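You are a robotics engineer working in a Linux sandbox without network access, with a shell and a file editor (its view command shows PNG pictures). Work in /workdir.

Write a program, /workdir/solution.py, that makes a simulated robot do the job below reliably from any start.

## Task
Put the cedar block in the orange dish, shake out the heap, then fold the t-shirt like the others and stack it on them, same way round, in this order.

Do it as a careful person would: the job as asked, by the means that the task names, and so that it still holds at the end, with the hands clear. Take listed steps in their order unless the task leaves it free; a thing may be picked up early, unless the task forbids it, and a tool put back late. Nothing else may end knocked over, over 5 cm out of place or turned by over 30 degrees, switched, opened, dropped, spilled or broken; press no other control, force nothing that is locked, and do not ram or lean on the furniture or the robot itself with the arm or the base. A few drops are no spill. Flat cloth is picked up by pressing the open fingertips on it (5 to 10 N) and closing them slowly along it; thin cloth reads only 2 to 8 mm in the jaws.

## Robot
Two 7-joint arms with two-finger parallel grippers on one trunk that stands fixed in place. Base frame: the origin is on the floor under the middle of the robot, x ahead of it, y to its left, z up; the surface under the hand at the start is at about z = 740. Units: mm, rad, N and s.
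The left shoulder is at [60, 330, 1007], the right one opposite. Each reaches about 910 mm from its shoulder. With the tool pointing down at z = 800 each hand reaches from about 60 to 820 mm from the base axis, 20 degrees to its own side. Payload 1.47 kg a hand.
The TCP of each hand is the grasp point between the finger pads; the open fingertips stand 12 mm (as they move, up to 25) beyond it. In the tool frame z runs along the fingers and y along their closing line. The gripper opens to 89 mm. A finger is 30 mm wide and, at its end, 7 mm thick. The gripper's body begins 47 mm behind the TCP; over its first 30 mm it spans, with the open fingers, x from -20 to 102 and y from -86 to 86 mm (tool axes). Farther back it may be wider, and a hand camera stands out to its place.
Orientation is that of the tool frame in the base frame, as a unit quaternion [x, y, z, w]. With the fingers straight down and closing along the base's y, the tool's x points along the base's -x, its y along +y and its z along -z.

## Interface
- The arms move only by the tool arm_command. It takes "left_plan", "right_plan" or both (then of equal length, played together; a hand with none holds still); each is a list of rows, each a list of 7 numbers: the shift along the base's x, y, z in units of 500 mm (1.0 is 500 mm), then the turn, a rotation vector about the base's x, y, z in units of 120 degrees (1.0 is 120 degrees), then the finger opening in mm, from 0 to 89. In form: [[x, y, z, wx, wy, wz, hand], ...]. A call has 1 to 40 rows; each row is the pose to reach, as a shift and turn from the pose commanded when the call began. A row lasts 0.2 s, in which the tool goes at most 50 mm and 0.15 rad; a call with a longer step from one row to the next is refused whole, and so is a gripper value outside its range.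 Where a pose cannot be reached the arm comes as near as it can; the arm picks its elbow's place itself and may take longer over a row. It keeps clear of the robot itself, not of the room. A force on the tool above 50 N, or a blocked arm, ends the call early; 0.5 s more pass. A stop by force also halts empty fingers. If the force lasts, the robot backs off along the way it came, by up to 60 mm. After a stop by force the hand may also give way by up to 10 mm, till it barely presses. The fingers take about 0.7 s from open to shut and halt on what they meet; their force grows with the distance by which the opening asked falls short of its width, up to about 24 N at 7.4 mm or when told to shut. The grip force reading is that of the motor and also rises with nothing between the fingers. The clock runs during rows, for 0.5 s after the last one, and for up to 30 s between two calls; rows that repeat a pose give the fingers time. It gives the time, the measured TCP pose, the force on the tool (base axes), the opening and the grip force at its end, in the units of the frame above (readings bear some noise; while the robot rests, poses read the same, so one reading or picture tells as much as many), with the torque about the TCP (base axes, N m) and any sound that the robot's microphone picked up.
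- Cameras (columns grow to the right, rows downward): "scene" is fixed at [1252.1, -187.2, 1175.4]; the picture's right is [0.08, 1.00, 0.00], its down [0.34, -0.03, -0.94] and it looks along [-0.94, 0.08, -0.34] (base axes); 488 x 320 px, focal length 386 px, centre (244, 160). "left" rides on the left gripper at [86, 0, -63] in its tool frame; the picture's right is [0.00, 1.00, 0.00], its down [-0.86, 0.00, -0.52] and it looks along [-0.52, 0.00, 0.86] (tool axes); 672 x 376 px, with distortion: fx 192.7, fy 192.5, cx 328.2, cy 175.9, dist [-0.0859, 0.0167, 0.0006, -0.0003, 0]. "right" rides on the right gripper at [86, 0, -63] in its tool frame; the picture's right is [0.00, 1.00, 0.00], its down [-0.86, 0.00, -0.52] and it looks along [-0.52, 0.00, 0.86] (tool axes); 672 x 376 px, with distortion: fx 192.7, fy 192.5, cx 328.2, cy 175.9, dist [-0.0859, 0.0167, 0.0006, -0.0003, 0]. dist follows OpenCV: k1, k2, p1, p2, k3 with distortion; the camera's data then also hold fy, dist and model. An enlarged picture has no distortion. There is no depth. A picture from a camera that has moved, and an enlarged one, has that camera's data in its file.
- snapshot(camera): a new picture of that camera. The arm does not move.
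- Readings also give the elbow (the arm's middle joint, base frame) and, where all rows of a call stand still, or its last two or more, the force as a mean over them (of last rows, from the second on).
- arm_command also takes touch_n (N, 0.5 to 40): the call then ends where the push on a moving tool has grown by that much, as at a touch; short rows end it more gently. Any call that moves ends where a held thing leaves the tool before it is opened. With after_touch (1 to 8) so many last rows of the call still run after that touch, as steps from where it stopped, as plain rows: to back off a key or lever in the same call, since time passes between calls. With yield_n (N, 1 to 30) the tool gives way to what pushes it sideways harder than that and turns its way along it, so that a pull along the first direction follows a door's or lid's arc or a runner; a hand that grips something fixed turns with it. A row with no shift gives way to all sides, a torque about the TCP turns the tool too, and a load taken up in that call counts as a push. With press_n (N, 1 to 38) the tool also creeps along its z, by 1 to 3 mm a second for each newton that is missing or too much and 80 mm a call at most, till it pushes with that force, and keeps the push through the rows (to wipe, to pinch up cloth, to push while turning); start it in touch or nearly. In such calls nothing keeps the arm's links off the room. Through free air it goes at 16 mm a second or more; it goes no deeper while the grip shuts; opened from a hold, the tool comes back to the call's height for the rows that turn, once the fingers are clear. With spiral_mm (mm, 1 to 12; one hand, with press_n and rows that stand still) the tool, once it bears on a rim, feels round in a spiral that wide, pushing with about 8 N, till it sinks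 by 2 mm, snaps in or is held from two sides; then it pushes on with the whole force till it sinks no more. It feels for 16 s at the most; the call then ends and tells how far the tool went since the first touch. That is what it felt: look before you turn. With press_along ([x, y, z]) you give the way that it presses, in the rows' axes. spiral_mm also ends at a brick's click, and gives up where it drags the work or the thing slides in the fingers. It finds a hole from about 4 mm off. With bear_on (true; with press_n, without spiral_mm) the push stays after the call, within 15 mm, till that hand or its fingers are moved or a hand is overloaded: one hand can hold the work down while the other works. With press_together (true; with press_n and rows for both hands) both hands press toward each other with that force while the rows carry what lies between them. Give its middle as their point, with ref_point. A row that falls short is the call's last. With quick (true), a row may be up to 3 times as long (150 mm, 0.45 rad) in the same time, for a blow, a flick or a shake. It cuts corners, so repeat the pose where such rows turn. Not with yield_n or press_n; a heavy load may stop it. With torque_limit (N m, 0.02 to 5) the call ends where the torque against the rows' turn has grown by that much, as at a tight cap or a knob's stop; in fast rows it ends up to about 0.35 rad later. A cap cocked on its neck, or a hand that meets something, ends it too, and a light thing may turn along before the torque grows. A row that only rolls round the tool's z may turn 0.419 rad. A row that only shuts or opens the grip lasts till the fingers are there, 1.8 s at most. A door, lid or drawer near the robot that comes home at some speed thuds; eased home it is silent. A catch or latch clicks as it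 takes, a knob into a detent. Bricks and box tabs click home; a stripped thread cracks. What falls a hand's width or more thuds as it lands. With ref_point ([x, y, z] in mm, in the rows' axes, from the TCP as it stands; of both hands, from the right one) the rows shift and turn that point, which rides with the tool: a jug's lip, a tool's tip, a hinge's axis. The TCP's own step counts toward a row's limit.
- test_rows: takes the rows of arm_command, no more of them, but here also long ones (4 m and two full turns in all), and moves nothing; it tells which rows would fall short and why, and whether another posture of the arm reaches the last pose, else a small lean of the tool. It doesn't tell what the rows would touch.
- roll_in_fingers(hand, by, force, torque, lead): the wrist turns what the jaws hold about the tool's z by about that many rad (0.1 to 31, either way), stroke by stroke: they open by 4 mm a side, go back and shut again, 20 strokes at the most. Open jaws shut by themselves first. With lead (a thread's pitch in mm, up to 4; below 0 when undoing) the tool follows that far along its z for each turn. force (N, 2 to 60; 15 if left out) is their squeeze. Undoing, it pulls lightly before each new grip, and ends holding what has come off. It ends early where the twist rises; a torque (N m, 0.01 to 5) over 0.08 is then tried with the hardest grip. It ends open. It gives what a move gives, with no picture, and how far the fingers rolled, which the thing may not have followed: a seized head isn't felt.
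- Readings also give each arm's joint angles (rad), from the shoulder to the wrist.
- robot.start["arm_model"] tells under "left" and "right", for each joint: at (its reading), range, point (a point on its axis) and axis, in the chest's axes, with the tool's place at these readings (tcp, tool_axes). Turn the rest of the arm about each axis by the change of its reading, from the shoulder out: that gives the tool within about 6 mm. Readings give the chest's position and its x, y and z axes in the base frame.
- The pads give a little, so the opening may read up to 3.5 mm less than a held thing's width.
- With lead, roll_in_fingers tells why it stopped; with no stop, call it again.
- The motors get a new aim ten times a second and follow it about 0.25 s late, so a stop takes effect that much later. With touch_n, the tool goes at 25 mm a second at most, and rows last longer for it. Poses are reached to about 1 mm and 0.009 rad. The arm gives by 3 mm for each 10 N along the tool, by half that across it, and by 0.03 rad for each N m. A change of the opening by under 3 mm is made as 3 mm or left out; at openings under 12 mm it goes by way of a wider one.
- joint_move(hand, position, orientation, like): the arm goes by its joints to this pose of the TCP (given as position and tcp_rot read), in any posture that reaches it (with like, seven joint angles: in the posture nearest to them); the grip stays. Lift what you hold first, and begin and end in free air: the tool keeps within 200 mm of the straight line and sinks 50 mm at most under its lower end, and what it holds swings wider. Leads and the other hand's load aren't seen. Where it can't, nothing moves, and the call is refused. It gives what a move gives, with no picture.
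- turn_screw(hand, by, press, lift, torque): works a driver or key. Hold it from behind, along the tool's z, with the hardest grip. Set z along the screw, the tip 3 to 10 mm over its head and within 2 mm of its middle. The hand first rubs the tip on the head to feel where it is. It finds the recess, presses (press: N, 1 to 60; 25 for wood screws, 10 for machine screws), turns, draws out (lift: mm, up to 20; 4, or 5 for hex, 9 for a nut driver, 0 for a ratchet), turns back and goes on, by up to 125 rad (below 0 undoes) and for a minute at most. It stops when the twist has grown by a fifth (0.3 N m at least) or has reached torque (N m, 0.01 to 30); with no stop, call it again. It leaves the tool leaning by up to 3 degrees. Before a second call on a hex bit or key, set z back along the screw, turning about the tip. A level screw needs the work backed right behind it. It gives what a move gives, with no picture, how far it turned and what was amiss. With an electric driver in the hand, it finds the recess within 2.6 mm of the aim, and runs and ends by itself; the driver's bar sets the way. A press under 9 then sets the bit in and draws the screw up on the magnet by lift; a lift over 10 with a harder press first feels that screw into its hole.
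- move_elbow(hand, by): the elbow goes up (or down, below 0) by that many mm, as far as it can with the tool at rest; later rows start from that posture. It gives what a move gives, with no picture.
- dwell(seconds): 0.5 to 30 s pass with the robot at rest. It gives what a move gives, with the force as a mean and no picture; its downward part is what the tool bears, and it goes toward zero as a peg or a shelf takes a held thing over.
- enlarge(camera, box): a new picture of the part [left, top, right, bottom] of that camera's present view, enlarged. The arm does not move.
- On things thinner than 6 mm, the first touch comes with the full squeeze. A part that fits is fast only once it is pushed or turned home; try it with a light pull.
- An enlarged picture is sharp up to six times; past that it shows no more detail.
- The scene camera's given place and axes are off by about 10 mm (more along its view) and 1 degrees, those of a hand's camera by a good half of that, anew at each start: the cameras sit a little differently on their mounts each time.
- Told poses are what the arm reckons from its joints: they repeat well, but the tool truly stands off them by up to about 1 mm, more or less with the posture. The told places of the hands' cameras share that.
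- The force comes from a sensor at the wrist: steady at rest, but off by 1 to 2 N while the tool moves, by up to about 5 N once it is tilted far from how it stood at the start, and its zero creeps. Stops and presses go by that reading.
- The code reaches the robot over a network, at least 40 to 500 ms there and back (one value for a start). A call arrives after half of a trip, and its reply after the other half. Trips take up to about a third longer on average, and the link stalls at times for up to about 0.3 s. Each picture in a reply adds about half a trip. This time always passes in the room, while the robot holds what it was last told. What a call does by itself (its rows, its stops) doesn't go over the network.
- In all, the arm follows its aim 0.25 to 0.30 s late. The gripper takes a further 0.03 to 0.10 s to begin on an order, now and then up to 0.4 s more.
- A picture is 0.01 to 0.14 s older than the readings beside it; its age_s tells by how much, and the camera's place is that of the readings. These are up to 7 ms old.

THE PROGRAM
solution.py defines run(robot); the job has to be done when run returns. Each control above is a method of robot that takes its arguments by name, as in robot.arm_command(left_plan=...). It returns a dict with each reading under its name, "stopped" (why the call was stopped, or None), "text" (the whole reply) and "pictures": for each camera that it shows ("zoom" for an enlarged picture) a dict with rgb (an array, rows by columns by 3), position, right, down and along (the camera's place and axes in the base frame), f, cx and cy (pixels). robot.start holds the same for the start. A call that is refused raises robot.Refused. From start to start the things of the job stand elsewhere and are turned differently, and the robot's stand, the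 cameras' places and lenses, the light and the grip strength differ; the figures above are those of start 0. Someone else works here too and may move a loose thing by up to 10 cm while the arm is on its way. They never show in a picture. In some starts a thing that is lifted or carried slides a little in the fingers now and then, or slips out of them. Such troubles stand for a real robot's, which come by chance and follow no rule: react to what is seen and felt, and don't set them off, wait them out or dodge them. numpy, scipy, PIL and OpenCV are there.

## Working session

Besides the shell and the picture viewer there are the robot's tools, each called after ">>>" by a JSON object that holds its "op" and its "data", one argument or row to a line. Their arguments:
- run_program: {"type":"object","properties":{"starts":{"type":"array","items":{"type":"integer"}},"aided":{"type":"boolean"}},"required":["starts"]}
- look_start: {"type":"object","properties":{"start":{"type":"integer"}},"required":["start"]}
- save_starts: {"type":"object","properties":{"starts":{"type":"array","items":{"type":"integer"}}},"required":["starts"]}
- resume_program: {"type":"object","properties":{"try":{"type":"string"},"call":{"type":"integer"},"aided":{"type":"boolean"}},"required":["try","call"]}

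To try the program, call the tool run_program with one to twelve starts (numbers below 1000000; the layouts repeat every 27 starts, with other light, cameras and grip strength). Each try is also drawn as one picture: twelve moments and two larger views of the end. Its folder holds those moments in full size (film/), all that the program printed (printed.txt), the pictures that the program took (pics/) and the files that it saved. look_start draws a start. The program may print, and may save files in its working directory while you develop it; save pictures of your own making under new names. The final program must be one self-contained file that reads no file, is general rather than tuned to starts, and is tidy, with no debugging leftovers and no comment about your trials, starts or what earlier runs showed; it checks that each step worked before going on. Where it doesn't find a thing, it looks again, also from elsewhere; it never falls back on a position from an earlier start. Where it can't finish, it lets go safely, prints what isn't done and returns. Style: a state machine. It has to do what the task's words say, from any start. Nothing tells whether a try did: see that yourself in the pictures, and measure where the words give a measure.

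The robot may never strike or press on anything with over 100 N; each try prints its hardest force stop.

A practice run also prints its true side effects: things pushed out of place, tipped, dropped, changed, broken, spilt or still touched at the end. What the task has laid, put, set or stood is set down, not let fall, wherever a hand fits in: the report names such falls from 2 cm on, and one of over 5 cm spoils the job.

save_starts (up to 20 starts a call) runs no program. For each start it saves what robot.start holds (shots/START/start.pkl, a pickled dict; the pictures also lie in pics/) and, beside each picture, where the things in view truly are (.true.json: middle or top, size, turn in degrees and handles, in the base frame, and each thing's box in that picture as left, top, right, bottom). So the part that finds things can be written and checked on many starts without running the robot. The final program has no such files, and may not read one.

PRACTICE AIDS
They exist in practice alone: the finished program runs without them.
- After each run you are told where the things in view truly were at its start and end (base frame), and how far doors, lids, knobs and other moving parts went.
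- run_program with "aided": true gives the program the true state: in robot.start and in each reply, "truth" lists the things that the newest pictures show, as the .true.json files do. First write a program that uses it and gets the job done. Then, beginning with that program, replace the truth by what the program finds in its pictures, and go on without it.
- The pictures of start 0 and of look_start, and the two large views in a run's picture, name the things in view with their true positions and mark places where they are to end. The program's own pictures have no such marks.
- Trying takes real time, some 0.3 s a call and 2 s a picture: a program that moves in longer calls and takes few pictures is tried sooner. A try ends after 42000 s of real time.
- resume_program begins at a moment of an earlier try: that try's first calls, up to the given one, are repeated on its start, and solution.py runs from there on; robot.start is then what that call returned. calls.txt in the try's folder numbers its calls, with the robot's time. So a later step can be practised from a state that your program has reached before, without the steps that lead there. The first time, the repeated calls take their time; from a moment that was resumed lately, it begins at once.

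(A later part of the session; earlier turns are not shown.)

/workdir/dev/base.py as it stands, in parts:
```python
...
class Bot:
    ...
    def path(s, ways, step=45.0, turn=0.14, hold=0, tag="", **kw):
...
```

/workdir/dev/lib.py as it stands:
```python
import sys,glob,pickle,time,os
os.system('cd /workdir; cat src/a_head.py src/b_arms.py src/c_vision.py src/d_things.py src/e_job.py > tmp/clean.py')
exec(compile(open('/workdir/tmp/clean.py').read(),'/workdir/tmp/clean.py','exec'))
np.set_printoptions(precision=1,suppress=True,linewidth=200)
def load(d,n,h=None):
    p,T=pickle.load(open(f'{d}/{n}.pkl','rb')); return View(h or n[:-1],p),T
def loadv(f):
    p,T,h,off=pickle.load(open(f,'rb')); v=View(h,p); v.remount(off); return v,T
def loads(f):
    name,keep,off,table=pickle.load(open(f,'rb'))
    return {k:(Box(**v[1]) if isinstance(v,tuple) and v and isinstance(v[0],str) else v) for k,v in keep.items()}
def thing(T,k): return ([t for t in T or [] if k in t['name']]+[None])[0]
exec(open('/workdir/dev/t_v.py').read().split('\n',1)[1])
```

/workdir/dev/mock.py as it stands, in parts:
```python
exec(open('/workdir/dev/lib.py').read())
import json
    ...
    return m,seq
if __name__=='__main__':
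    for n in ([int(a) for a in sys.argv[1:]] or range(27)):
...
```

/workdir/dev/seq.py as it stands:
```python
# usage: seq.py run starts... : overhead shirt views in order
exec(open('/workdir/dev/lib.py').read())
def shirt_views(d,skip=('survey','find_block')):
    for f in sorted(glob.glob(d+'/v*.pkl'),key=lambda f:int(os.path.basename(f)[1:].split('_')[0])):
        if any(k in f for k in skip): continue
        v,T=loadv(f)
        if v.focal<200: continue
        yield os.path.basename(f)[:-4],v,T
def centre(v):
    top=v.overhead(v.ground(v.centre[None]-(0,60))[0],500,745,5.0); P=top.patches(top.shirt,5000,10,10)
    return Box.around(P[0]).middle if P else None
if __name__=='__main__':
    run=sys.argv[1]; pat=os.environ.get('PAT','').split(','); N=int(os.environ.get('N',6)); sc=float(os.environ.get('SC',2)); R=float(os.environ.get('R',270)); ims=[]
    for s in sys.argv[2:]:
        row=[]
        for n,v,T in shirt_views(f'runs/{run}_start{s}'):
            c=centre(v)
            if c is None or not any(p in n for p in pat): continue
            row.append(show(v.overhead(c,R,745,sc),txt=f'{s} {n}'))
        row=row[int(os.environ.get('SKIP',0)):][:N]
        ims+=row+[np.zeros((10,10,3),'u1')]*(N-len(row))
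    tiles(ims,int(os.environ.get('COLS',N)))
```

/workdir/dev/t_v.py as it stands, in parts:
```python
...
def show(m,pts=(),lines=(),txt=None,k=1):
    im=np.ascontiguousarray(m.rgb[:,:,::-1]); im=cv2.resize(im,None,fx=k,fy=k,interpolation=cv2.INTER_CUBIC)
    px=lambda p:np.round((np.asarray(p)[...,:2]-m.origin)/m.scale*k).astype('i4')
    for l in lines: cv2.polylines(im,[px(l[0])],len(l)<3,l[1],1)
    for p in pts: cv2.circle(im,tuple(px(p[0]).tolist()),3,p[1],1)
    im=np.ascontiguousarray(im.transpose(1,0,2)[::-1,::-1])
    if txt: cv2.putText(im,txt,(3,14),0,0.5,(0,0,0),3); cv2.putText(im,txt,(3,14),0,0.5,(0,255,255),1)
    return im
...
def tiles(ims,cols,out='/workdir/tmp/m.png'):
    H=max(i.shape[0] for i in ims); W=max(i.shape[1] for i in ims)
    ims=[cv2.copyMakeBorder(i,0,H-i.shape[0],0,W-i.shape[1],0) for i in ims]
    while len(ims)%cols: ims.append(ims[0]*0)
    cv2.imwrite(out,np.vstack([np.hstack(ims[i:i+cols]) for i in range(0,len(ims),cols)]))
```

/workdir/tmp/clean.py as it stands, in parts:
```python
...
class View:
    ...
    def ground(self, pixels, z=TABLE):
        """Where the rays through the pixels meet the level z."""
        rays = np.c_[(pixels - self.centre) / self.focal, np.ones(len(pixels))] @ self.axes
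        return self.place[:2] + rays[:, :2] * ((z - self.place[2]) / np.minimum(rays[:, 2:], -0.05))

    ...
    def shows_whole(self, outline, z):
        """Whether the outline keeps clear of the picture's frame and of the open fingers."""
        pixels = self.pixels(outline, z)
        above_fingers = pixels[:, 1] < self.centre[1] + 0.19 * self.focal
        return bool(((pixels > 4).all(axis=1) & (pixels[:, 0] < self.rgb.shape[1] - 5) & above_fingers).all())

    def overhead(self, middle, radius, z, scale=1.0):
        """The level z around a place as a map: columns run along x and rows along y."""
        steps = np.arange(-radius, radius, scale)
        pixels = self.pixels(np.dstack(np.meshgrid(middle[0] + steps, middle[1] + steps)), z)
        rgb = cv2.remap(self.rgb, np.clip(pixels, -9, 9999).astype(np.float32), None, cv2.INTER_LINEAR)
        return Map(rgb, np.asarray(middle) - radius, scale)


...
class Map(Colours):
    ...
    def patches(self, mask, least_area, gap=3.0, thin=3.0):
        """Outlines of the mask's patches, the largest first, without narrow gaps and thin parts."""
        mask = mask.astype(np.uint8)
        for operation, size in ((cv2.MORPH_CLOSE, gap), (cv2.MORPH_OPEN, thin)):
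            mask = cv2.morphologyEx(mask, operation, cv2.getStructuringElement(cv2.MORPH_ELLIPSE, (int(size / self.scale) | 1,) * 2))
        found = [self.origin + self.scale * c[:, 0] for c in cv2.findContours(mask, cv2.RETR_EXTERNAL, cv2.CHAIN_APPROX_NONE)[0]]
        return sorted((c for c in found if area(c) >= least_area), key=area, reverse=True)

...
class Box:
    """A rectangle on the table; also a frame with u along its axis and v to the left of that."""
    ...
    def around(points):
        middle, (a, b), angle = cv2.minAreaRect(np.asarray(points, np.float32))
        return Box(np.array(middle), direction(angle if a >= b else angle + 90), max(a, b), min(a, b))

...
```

>>> {"op": "run_program", "data": {
  "starts": [54,57,67,58,63,65,68,76,80,62,69,78],
  "aided": true
}}

```text
start 54: the program ran to its end; ended at 320 s after 159 calls; force stops 0; side effects: none; picture: runs/019_start54/film.png
truly, at the start (base frame, mm): cedar block middle [355.0, -492.0, 796.0], turned 170.0 degrees; orange dish top [574.0, -469.0, 743.0], turned -89.0 degrees; pink daisy t-shirt middle [627.0, 205.0, 772.0], its own corners (two of the hem, then the upper outer ends) [[632.0, 125.0, 741.0], [623.0, 198.0, 741.0], [725.0, 255.0, 741.0], [551.0, 149.0, 741.0]], the middle of its top edge [648.0, 289.0, 745.0], 21% lying open; folded teal t-shirt middle [354.0, -491.0, 776.0], turned -98.0 degrees; folded yellow t-shirt middle [352.0, -493.0, 755.0], turned -101.0 degrees; shirt tray middle [351.0, -487.0, 744.0], turned -100.0 degrees; orange dish middle [574.0, -469.0, 748.0], turned -89.0 degrees
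truly, at the end (base frame, mm): cedar block middle [576.0, -470.0, 754.0], turned 90.0 degrees; orange dish top [574.0, -469.0, 743.0], turned -89.0 degrees; pink daisy t-shirt middle [355.0, -488.0, 800.0], its own corners (two of the hem, then the upper outer ends) [[441.0, -461.0, 792.0], [390.0, -559.0, 807.0], [386.0, -486.0, 793.0], [423.0, -501.0, 791.0]], the middle of its top edge [477.0, -503.0, 771.0], 31% lying open; folded teal t-shirt middle [354.0, -491.0, 776.0], turned -98.0 degrees; folded yellow t-shirt middle [352.0, -493.0, 755.0], turned -101.0 degrees; shirt tray middle [351.0, -487.0, 744.0], turned -100.0 degrees

start 57: the program ran to its end; ended at 373 s after 164 calls; force stops 0; side effects: none; picture: runs/019_start57/film.png
truly, at the start (base frame, mm): cedar block middle [334.0, -359.0, 796.0], turned 180.0 degrees; orange dish top [564.0, -398.0, 743.0], turned -105.0 degrees; pink daisy t-shirt middle [531.0, 282.0, 772.0], its own corners (two of the hem, then the upper outer ends) [[540.0, 203.0, 741.0], [527.0, 275.0, 741.0], [626.0, 338.0, 741.0], [457.0, 223.0, 741.0]], the middle of its top edge [548.0, 367.0, 745.0], 20% lying open; folded teal t-shirt middle [333.0, -358.0, 776.0], turned -89.0 degrees; folded yellow t-shirt middle [332.0, -355.0, 755.0], turned -91.0 degrees; shirt tray middle [330.0, -355.0, 744.0], turned -90.0 degrees; orange dish middle [564.0, -398.0, 748.0], turned -105.0 degrees
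truly, at the end (base frame, mm): cedar block middle [564.0, -399.0, 754.0], turned -106.0 degrees; orange dish top [564.0, -398.0, 743.0], turned -105.0 degrees; pink daisy t-shirt middle [342.0, -359.0, 799.0], its own corners (two of the hem, then the upper outer ends) [[398.0, -294.0, 790.0], [417.0, -418.0, 792.0], [400.0, -346.0, 788.0], [408.0, -376.0, 801.0]], the middle of its top edge [454.0, -378.0, 766.0], 32% lying open; folded teal t-shirt middle [333.0, -358.0, 776.0], turned -89.0 degrees; folded yellow t-shirt middle [332.0, -355.0, 755.0], turned -91.0 degrees

start 67: the program ran to its end; ended at 362 s after 158 calls; force stops 0; side effects: none; picture: runs/019_start67/film.png
truly, at the start (base frame, mm): cedar block middle [363.0, -434.0, 796.0], turned -175.0 degrees; orange dish top [567.0, -404.0, 743.0], turned -87.0 degrees; pink daisy t-shirt middle [567.0, 263.0, 772.0], its own corners (two of the hem, then the upper outer ends) [[588.0, 186.0, 741.0], [565.0, 255.0, 741.0], [653.0, 332.0, 741.0], [504.0, 193.0, 741.0]], the middle of its top edge [572.0, 349.0, 745.0], 20% lying open; folded teal t-shirt middle [362.0, -433.0, 776.0], turned -83.0 degrees; folded yellow t-shirt middle [362.0, -426.0, 755.0], turned -86.0 degrees; shirt tray middle [359.0, -431.0, 744.0], turned -85.0 degrees; orange dish middle [567.0, -404.0, 748.0], turned -87.0 degrees
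truly, at the end (base frame, mm): cedar block middle [569.0, -406.0, 754.0], turned 93.0 degrees; orange dish top [567.0, -404.0, 743.0], turned -87.0 degrees; pink daisy t-shirt middle [370.0, 1.0, 760.0], its own corners (two of the hem, then the upper outer ends) [[419.0, 15.0, 743.0], [434.0, -95.0, 742.0], [413.0, 28.0, 754.0], [425.0, 11.0, 755.0]], the middle of its top edge [465.0, 8.0, 742.0], 25% lying open; folded teal t-shirt middle [362.0, -433.0, 776.0], turned -83.0 degrees; folded yellow t-shirt middle [362.0, -426.0, 755.0], turned -86.0 degrees; orange dish middle [567.0, -404.0, 748.0], turned -87.0 degrees; shirt tray middle [359.0, -431.0, 744.0], turned -85.0 degrees
Not done: stacking the t-shirt (the folded shirt was lost on the way)

start 58: the program ran to its end; ended at 442 s after 183 calls; force stops 1, the hardest at 63 N; side effects: none; picture: runs/019_start58/film.png
truly, at the start (base frame, mm): cedar block middle [500.0, -335.0, 796.0], turned 178.0 degrees; orange dish top [710.0, -321.0, 743.0], turned -90.0 degrees; pink daisy t-shirt middle [784.0, 302.0, 772.0], its own corners (two of the hem, then the upper outer ends) [[807.0, 226.0, 741.0], [782.0, 295.0, 741.0], [869.0, 374.0, 741.0], [722.0, 231.0, 741.0]], the middle of its top edge [787.0, 389.0, 745.0], 20% lying open; folded teal t-shirt middle [499.0, -334.0, 776.0], turned -91.0 degrees; folded yellow t-shirt middle [497.0, -332.0, 755.0], turned -94.0 degrees; shirt tray middle [496.0, -331.0, 744.0], turned -92.0 degrees; orange dish middle [710.0, -321.0, 748.0], turned -90.0 degrees
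truly, at the end (base frame, mm): cedar block middle [710.0, -325.0, 754.0], turned -91.0 degrees; orange dish top [710.0, -321.0, 743.0], turned -90.0 degrees; pink daisy t-shirt middle [500.0, -353.0, 791.0], its own corners (two of the hem, then the upper outer ends) [[570.0, -279.0, 800.0], [530.0, -389.0, 788.0], [565.0, -452.0, 741.0], [564.0, -295.0, 803.0]], the middle of its top edge [622.0, -302.0, 788.0], 38% lying open

start 63: the program ran to its end; ended at 371 s after 158 calls; force stops 0; side effects: daisy tee is still touched; picture: runs/019_start63/film.png
truly, at the start (base frame, mm): cedar block middle [505.0, -381.0, 796.0], turned -168.0 degrees; orange dish top [723.0, -398.0, 743.0], turned -89.0 degrees; pink daisy t-shirt middle [809.0, 279.0, 772.0], its own corners (two of the hem, then the upper outer ends) [[840.0, 206.0, 741.0], [808.0, 272.0, 741.0], [886.0, 359.0, 741.0], [755.0, 202.0, 741.0]], the middle of its top edge [803.0, 366.0, 745.0], 20% lying open; folded teal t-shirt middle [504.0, -380.0, 776.0], turned -77.0 degrees; folded yellow t-shirt middle [503.0, -371.0, 755.0], turned -80.0 degrees; shirt tray middle [500.0, -377.0, 744.0], turned -78.0 degrees; orange dish middle [723.0, -398.0, 748.0], turned -89.0 degrees
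truly, at the end (base frame, mm): cedar block middle [724.0, -401.0, 754.0], turned 91.0 degrees; orange dish top [723.0, -398.0, 743.0], turned -89.0 degrees; pink daisy t-shirt middle [618.0, -263.0, 929.0], its own corners (two of the hem, then the upper outer ends) [[631.0, -180.0, 850.0], [614.0, -300.0, 831.0], [589.0, -327.0, 837.0], [669.0, -257.0, 842.0]], the middle of its top edge [599.0, -249.0, 823.0], 12% lying open; folded teal t-shirt middle [504.0, -380.0, 776.0], turned -77.0 degrees; folded yellow t-shirt middle [503.0, -371.0, 755.0], turned -80.0 degrees; orange dish middle [723.0, -398.0, 748.0], turned -89.0 degrees; shirt tray middle [500.0, -377.0, 744.0], turned -78.0 degrees
Not done: stacking the t-shirt (the folded shirt was lost on the way)

start 65: the program ran to its end; ended at 153 s after 73 calls; force stops 0; side effects: none; picture: runs/019_start65/film.png
truly, at the start (base frame, mm): cedar block middle [451.0, -280.0, 796.0], turned 171.0 degrees; orange dish top [669.0, -304.0, 743.0], turned -91.0 degrees; pink daisy t-shirt middle [741.0, 353.0, 772.0], its own corners (two of the hem, then the upper outer ends) [[727.0, 275.0, 741.0], [736.0, 347.0, 741.0], [848.0, 379.0, 741.0], [653.0, 317.0, 741.0]], the middle of its top edge [782.0, 429.0, 745.0], 21% lying open; folded teal t-shirt middle [450.0, -278.0, 776.0], turned -97.0 degrees; folded yellow t-shirt middle [448.0, -281.0, 755.0], turned -100.0 degrees; shirt tray middle [448.0, -275.0, 744.0], turned -99.0 degrees; orange dish middle [669.0, -304.0, 748.0], turned -91.0 degrees
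truly, at the end (base frame, mm): cedar block middle [671.0, -309.0, 754.0], turned -90.0 degrees; orange dish top [669.0, -304.0, 743.0], turned -91.0 degrees; pink daisy t-shirt middle [528.0, 369.0, 759.0], its own corners (two of the hem, then the upper outer ends) [[684.0, 301.0, 746.0], [621.0, 362.0, 800.0], [309.0, 339.0, 748.0], [575.0, 350.0, 741.0]], the middle of its top edge [522.0, 465.0, 742.0], 32% lying open
Not done: shaking out the heap, folding the t-shirt, stacking the t-shirt (take heap failed too often)

start 68: the program ran to its end; ended at 383 s after 196 calls; force stops 0; side effects: none; picture: runs/019_start68/film.png
truly, at the start (base frame, mm): cedar block middle [501.0, -235.0, 796.0], turned -171.0 degrees; orange dish top [718.0, -229.0, 743.0], turned -88.0 degrees; pink daisy t-shirt middle [790.0, 447.0, 772.0], its own corners (two of the hem, then the upper outer ends) [[801.0, 368.0, 741.0], [787.0, 440.0, 741.0], [884.0, 504.0, 741.0], [717.0, 386.0, 741.0]], the middle of its top edge [805.0, 532.0, 745.0], 20% lying open; folded teal t-shirt middle [500.0, -234.0, 776.0], turned -80.0 degrees; folded yellow t-shirt middle [499.0, -224.0, 755.0], turned -83.0 degrees; shirt tray middle [497.0, -231.0, 744.0], turned -81.0 degrees
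truly, at the end (base frame, mm): cedar block middle [718.0, -230.0, 754.0], turned -88.0 degrees; orange dish top [718.0, -229.0, 743.0], turned -88.0 degrees; pink daisy t-shirt middle [512.0, -241.0, 797.0], its own corners (two of the hem, then the upper outer ends) [[560.0, -166.0, 789.0], [564.0, -334.0, 782.0], [599.0, -261.0, 788.0], [580.0, -209.0, 795.0]], the middle of its top edge [622.0, -228.0, 762.0], 33% lying open

start 76: the program ran to its end; ended at 398 s after 180 calls; force stops 0; side effects: none; picture: runs/019_start76/film.png
truly, at the start (base frame, mm): cedar block middle [336.0, -17.0, 796.0], turned 179.0 degrees; orange dish top [554.0, 0.0, 743.0], turned -81.0 degrees; pink daisy t-shirt middle [617.0, 714.0, 772.0], its own corners (two of the hem, then the upper outer ends) [[618.0, 635.0, 741.0], [613.0, 708.0, 741.0], [718.0, 758.0, 741.0], [537.0, 663.0, 741.0]], the middle of its top edge [644.0, 797.0, 745.0], 21% lying open; folded teal t-shirt middle [335.0, -16.0, 776.0], turned -90.0 degrees; folded yellow t-shirt middle [333.0, -13.0, 755.0], turned -92.0 degrees; shirt tray middle [332.0, -13.0, 744.0], turned -91.0 degrees; orange dish middle [554.0, 0.0, 748.0], turned -81.0 degrees
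truly, at the end (base frame, mm): cedar block middle [547.0, 10.0, 754.0], turned -95.0 degrees; orange dish top [554.0, 0.0, 743.0], turned -81.0 degrees; pink daisy t-shirt middle [357.0, 258.0, 758.0], its own corners (two of the hem, then the upper outer ends) [[417.0, 208.0, 753.0], [431.0, 274.0, 742.0], [340.0, 268.0, 749.0], [379.0, 265.0, 764.0]], the middle of its top edge [476.0, 240.0, 746.0], 26% lying open; folded teal t-shirt middle [335.0, -16.0, 776.0], turned -90.0 degrees; folded yellow t-shirt middle [333.0, -13.0, 755.0], turned -92.0 degrees; shirt tray middle [332.0, -13.0, 744.0], turned -91.0 degrees; orange dish middle [554.0, 0.0, 748.0], turned -81.0 degrees
Not done: stacking the t-shirt (stack failed too often)

start 80: the program ran to its end; ended at 403 s after 179 calls; force stops 1, the hardest at 52 N; side effects: none; picture: runs/019_start80/film.png
truly, at the start (base frame, mm): cedar block middle [501.0, -239.0, 796.0], turned -170.0 degrees; orange dish top [722.0, -259.0, 743.0], turned -96.0 degrees; pink daisy t-shirt middle [757.0, 393.0, 772.0], its own corners (two of the hem, then the upper outer ends) [[755.0, 314.0, 741.0], [753.0, 387.0, 741.0], [859.0, 435.0, 741.0], [676.0, 345.0, 741.0]], the middle of its top edge [786.0, 475.0, 745.0], 21% lying open; folded teal t-shirt middle [499.0, -238.0, 776.0], turned -79.0 degrees; folded yellow t-shirt middle [499.0, -229.0, 755.0], turned -81.0 degrees; shirt tray middle [496.0, -236.0, 744.0], turned -80.0 degrees
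truly, at the end (base frame, mm): cedar block middle [724.0, -261.0, 754.0], turned -96.0 degrees; orange dish top [722.0, -259.0, 743.0], turned -96.0 degrees; pink daisy t-shirt middle [508.0, -230.0, 790.0], its own corners (two of the hem, then the upper outer ends) [[526.0, -127.0, 756.0], [555.0, -325.0, 776.0], [580.0, -308.0, 789.0], [564.0, -129.0, 785.0]], the middle of its top edge [596.0, -208.0, 790.0], 36% lying open

start 62: the program ran to its end; ended at 197 s after 90 calls; force stops 0; side effects: none; picture: runs/019_start62/film.png
truly, at the start (base frame, mm): cedar block middle [451.0, -627.0, 796.0], turned 169.0 degrees; orange dish top [670.0, -592.0, 743.0], turned -82.0 degrees; pink daisy t-shirt middle [656.0, 68.0, 772.0], its own corners (two of the hem, then the upper outer ends) [[657.0, -11.0, 741.0], [652.0, 62.0, 741.0], [757.0, 113.0, 741.0], [577.0, 17.0, 741.0]], the middle of its top edge [682.0, 151.0, 745.0], 21% lying open; folded teal t-shirt middle [450.0, -626.0, 776.0], turned -99.0 degrees; folded yellow t-shirt middle [448.0, -627.0, 755.0], turned -102.0 degrees; shirt tray middle [448.0, -622.0, 744.0], turned -101.0 degrees
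truly, at the end (base frame, mm): cedar block middle [672.0, -593.0, 754.0], turned 98.0 degrees; orange dish top [670.0, -592.0, 743.0], turned -82.0 degrees; pink daisy t-shirt middle [542.0, -39.0, 744.0], its own corners (two of the hem, then the upper outer ends) [[317.0, -203.0, 747.0], [314.0, 114.0, 747.0], [630.0, 138.0, 741.0], [678.0, -190.0, 758.0]], the middle of its top edge [740.0, -36.0, 742.0], 93% lying open
Not done: folding the t-shirt, stacking the t-shirt (judge shirt failed too often)

start 69: the program ran to its end; ended at 307 s after 136 calls; force stops 0; side effects: none; picture: runs/019_start69/film.png
truly, at the start (base frame, mm): cedar block middle [400.0, -684.0, 796.0], turned -174.0 degrees; orange dish top [609.0, -653.0, 743.0], turned -93.0 degrees; pink daisy t-shirt middle [679.0, 7.0, 772.0], its own corners (two of the hem, then the upper outer ends) [[680.0, -72.0, 741.0], [675.0, 0.0, 741.0], [779.0, 52.0, 741.0], [600.0, -45.0, 741.0]], the middle of its top edge [705.0, 90.0, 745.0], 20% lying open; folded teal t-shirt middle [399.0, -683.0, 776.0], turned -83.0 degrees; folded yellow t-shirt middle [399.0, -676.0, 755.0], turned -86.0 degrees; shirt tray middle [395.0, -681.0, 744.0], turned -84.0 degrees
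truly, at the end (base frame, mm): cedar block middle [612.0, -654.0, 754.0], turned 87.0 degrees; orange dish top [609.0, -653.0, 743.0], turned -93.0 degrees; pink daisy t-shirt middle [383.0, -682.0, 804.0], its own corners (two of the hem, then the upper outer ends) [[458.0, -652.0, 794.0], [426.0, -675.0, 790.0], [381.0, -670.0, 795.0], [427.0, -701.0, 820.0]], the middle of its top edge [486.0, -693.0, 788.0], 26% lying open; folded teal t-shirt middle [399.0, -683.0, 776.0], turned -83.0 degrees; folded yellow t-shirt middle [399.0, -676.0, 755.0], turned -86.0 degrees; shirt tray middle [395.0, -680.0, 744.0], turned -84.0 degrees

start 78: the program ran to its end; ended at 432 s after 174 calls; force stops 0; side effects: none; picture: runs/019_start78/film.png
truly, at the start (base frame, mm): cedar block middle [442.0, -739.0, 796.0], turned 176.0 degrees; orange dish top [664.0, -684.0, 743.0], turned -83.0 degrees; pink daisy t-shirt middle [713.0, -45.0, 772.0], its own corners (two of the hem, then the upper outer ends) [[705.0, -123.0, 741.0], [709.0, -51.0, 741.0], [818.0, -11.0, 741.0], [629.0, -87.0, 741.0]], the middle of its top edge [749.0, 35.0, 745.0], 21% lying open; folded teal t-shirt middle [441.0, -738.0, 776.0], turned -93.0 degrees; folded yellow t-shirt middle [439.0, -737.0, 755.0], turned -95.0 degrees; shirt tray middle [438.0, -734.0, 744.0], turned -94.0 degrees
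truly, at the end (base frame, mm): cedar block middle [663.0, -686.0, 754.0], turned 96.0 degrees; orange dish top [664.0, -684.0, 743.0], turned -83.0 degrees; pink daisy t-shirt middle [440.0, -742.0, 803.0], its own corners (two of the hem, then the upper outer ends) [[482.0, -681.0, 788.0], [488.0, -787.0, 788.0], [490.0, -712.0, 788.0], [510.0, -746.0, 793.0]], the middle of its top edge [540.0, -735.0, 788.0], 27% lying open
```

```bash
cd /workdir; PAT=judge,spread,fold,turn,stack,tidy N=16 COLS=8 SC=2.6 R=290 python3 dev/seq.py 019 54 57 67 58; ls runs/019_start54
```

```text
calls.txt
film
film.png
log.txt
pics
printed.txt
s01_survey.state
s13_find_block.state
s16_move_block.state
s17_find_block.state
s21_take_heap.state
s23_shake_out.state
s24_judge_shirt.state
s26_lay_flat.state
s27_judge_shirt.state
s29_spread_sleeves.state
s31_fold_sides.state
s36_fold_in_half.state
s37_turn_over.state
s40_stack.state
s42_tidy.state
solution.py
v12_survey.pkl
v14_find_block.pkl
v15_find_block.pkl
v18_find_block.pkl
v19_find_block.pkl
v20_find_block.pkl
v22_take_heap.pkl
v25_judge_shirt.pkl
v28_judge_shirt.pkl
v30_spread_sleeves.pkl
v32_fold_sides.pkl
v33_fold_sides.pkl
v34_fold_sides.pkl
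v35_fold_sides.pkl
v38_turn_over.pkl
v39_turn_over.pkl
v41_stack.pkl
v43_tidy.pkl
v44_tidy.pkl
```

View /workdir/tmp/m.png

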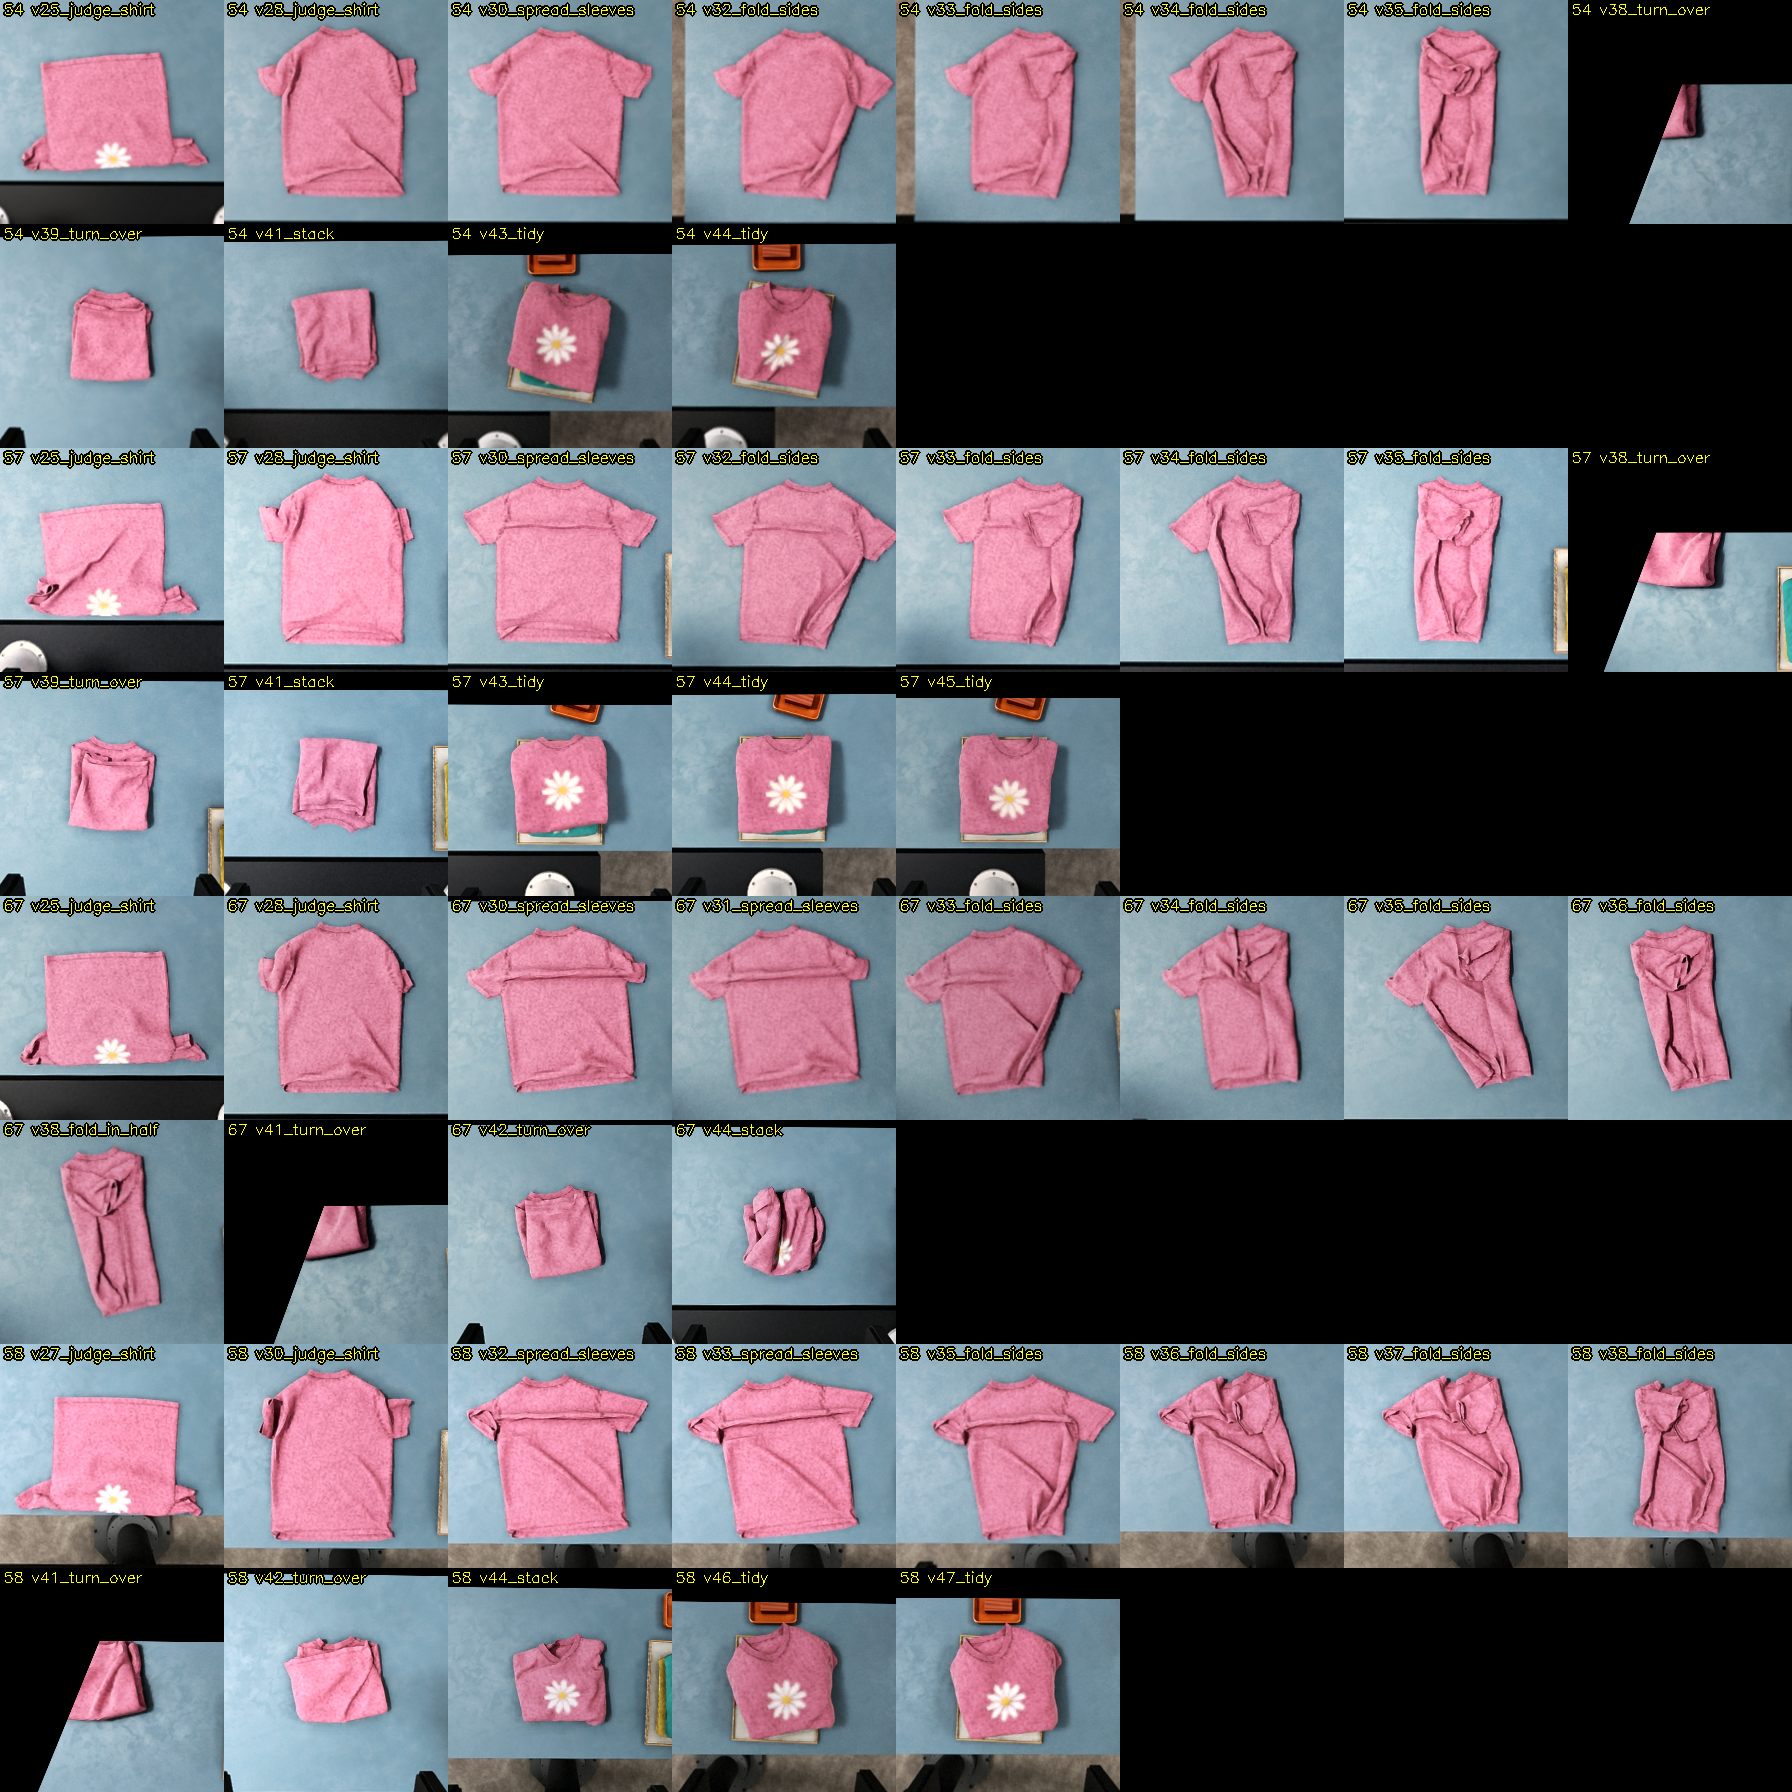

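```bash
cd /workdir; cat > dev/seq.py <<'E'
# usage: seq.py run starts... : overhead shirt views in order
exec(open('/workdir/dev/lib.py').read())
def shirt_views(d,skip=('survey','find_block')):
    for f in sorted(glob.glob(d+'/v*.pkl'),key=lambda f:int(os.path.basename(f)[1:].split('_')[0])):
        if any(k in f for k in skip): continue
        v,T=loadv(f)
        if v.focal<200: continue
        yield os.path.basename(f)[:-4],v,T
def centre(v):
    top=v.overhead(v.ground(v.centre[None]-(0,60))[0],500,745,5.0); P=top.patches(top.shirt,12000,10,10)
    return Box.around(P[0]).middle if P and v.shows_whole(P[0],745) else None
if __name__=='__main__':
    run=sys.argv[1]; pat=os.environ.get('PAT','').split(','); N=int(os.environ.get('N',6)); sc=float(os.environ.get('SC',2)); R=float(os.environ.get('R',270)); ims=[]; COLS=int(os.environ.get('COLS',N))
    for s in sys.argv[2:]:
        row=[]
        for n,v,T in shirt_views(f'runs/{run}_start{s}'):
            if not any(p in n for p in pat): continue
            c=centre(v)
            if c is None: continue
            row.append(show(v.overhead(c,R,float(os.environ.get('Z',745)),sc),txt=f'{s} {n}'))
        row=row[int(os.environ.get('SKIP',0)):][:N]
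        ims+=row+[np.zeros((10,10,3),'u1')]*(-len(row)%COLS)
    tiles(ims,COLS)
E
PAT=heap,judge,spread,fold,turn,stack,tidy N=18 COLS=9 SC=2.8 R=290 python3 dev/seq.py 019 63 68 76 80; cp tmp/m.png tmp/m1.png;  PAT=heap,judge,spread,fold,turn,stack,tidy N=18 COLS=9 SC=2.8 R=290 python3 dev/seq.py 019 65 62 69 78
```

```text
(no output)
```

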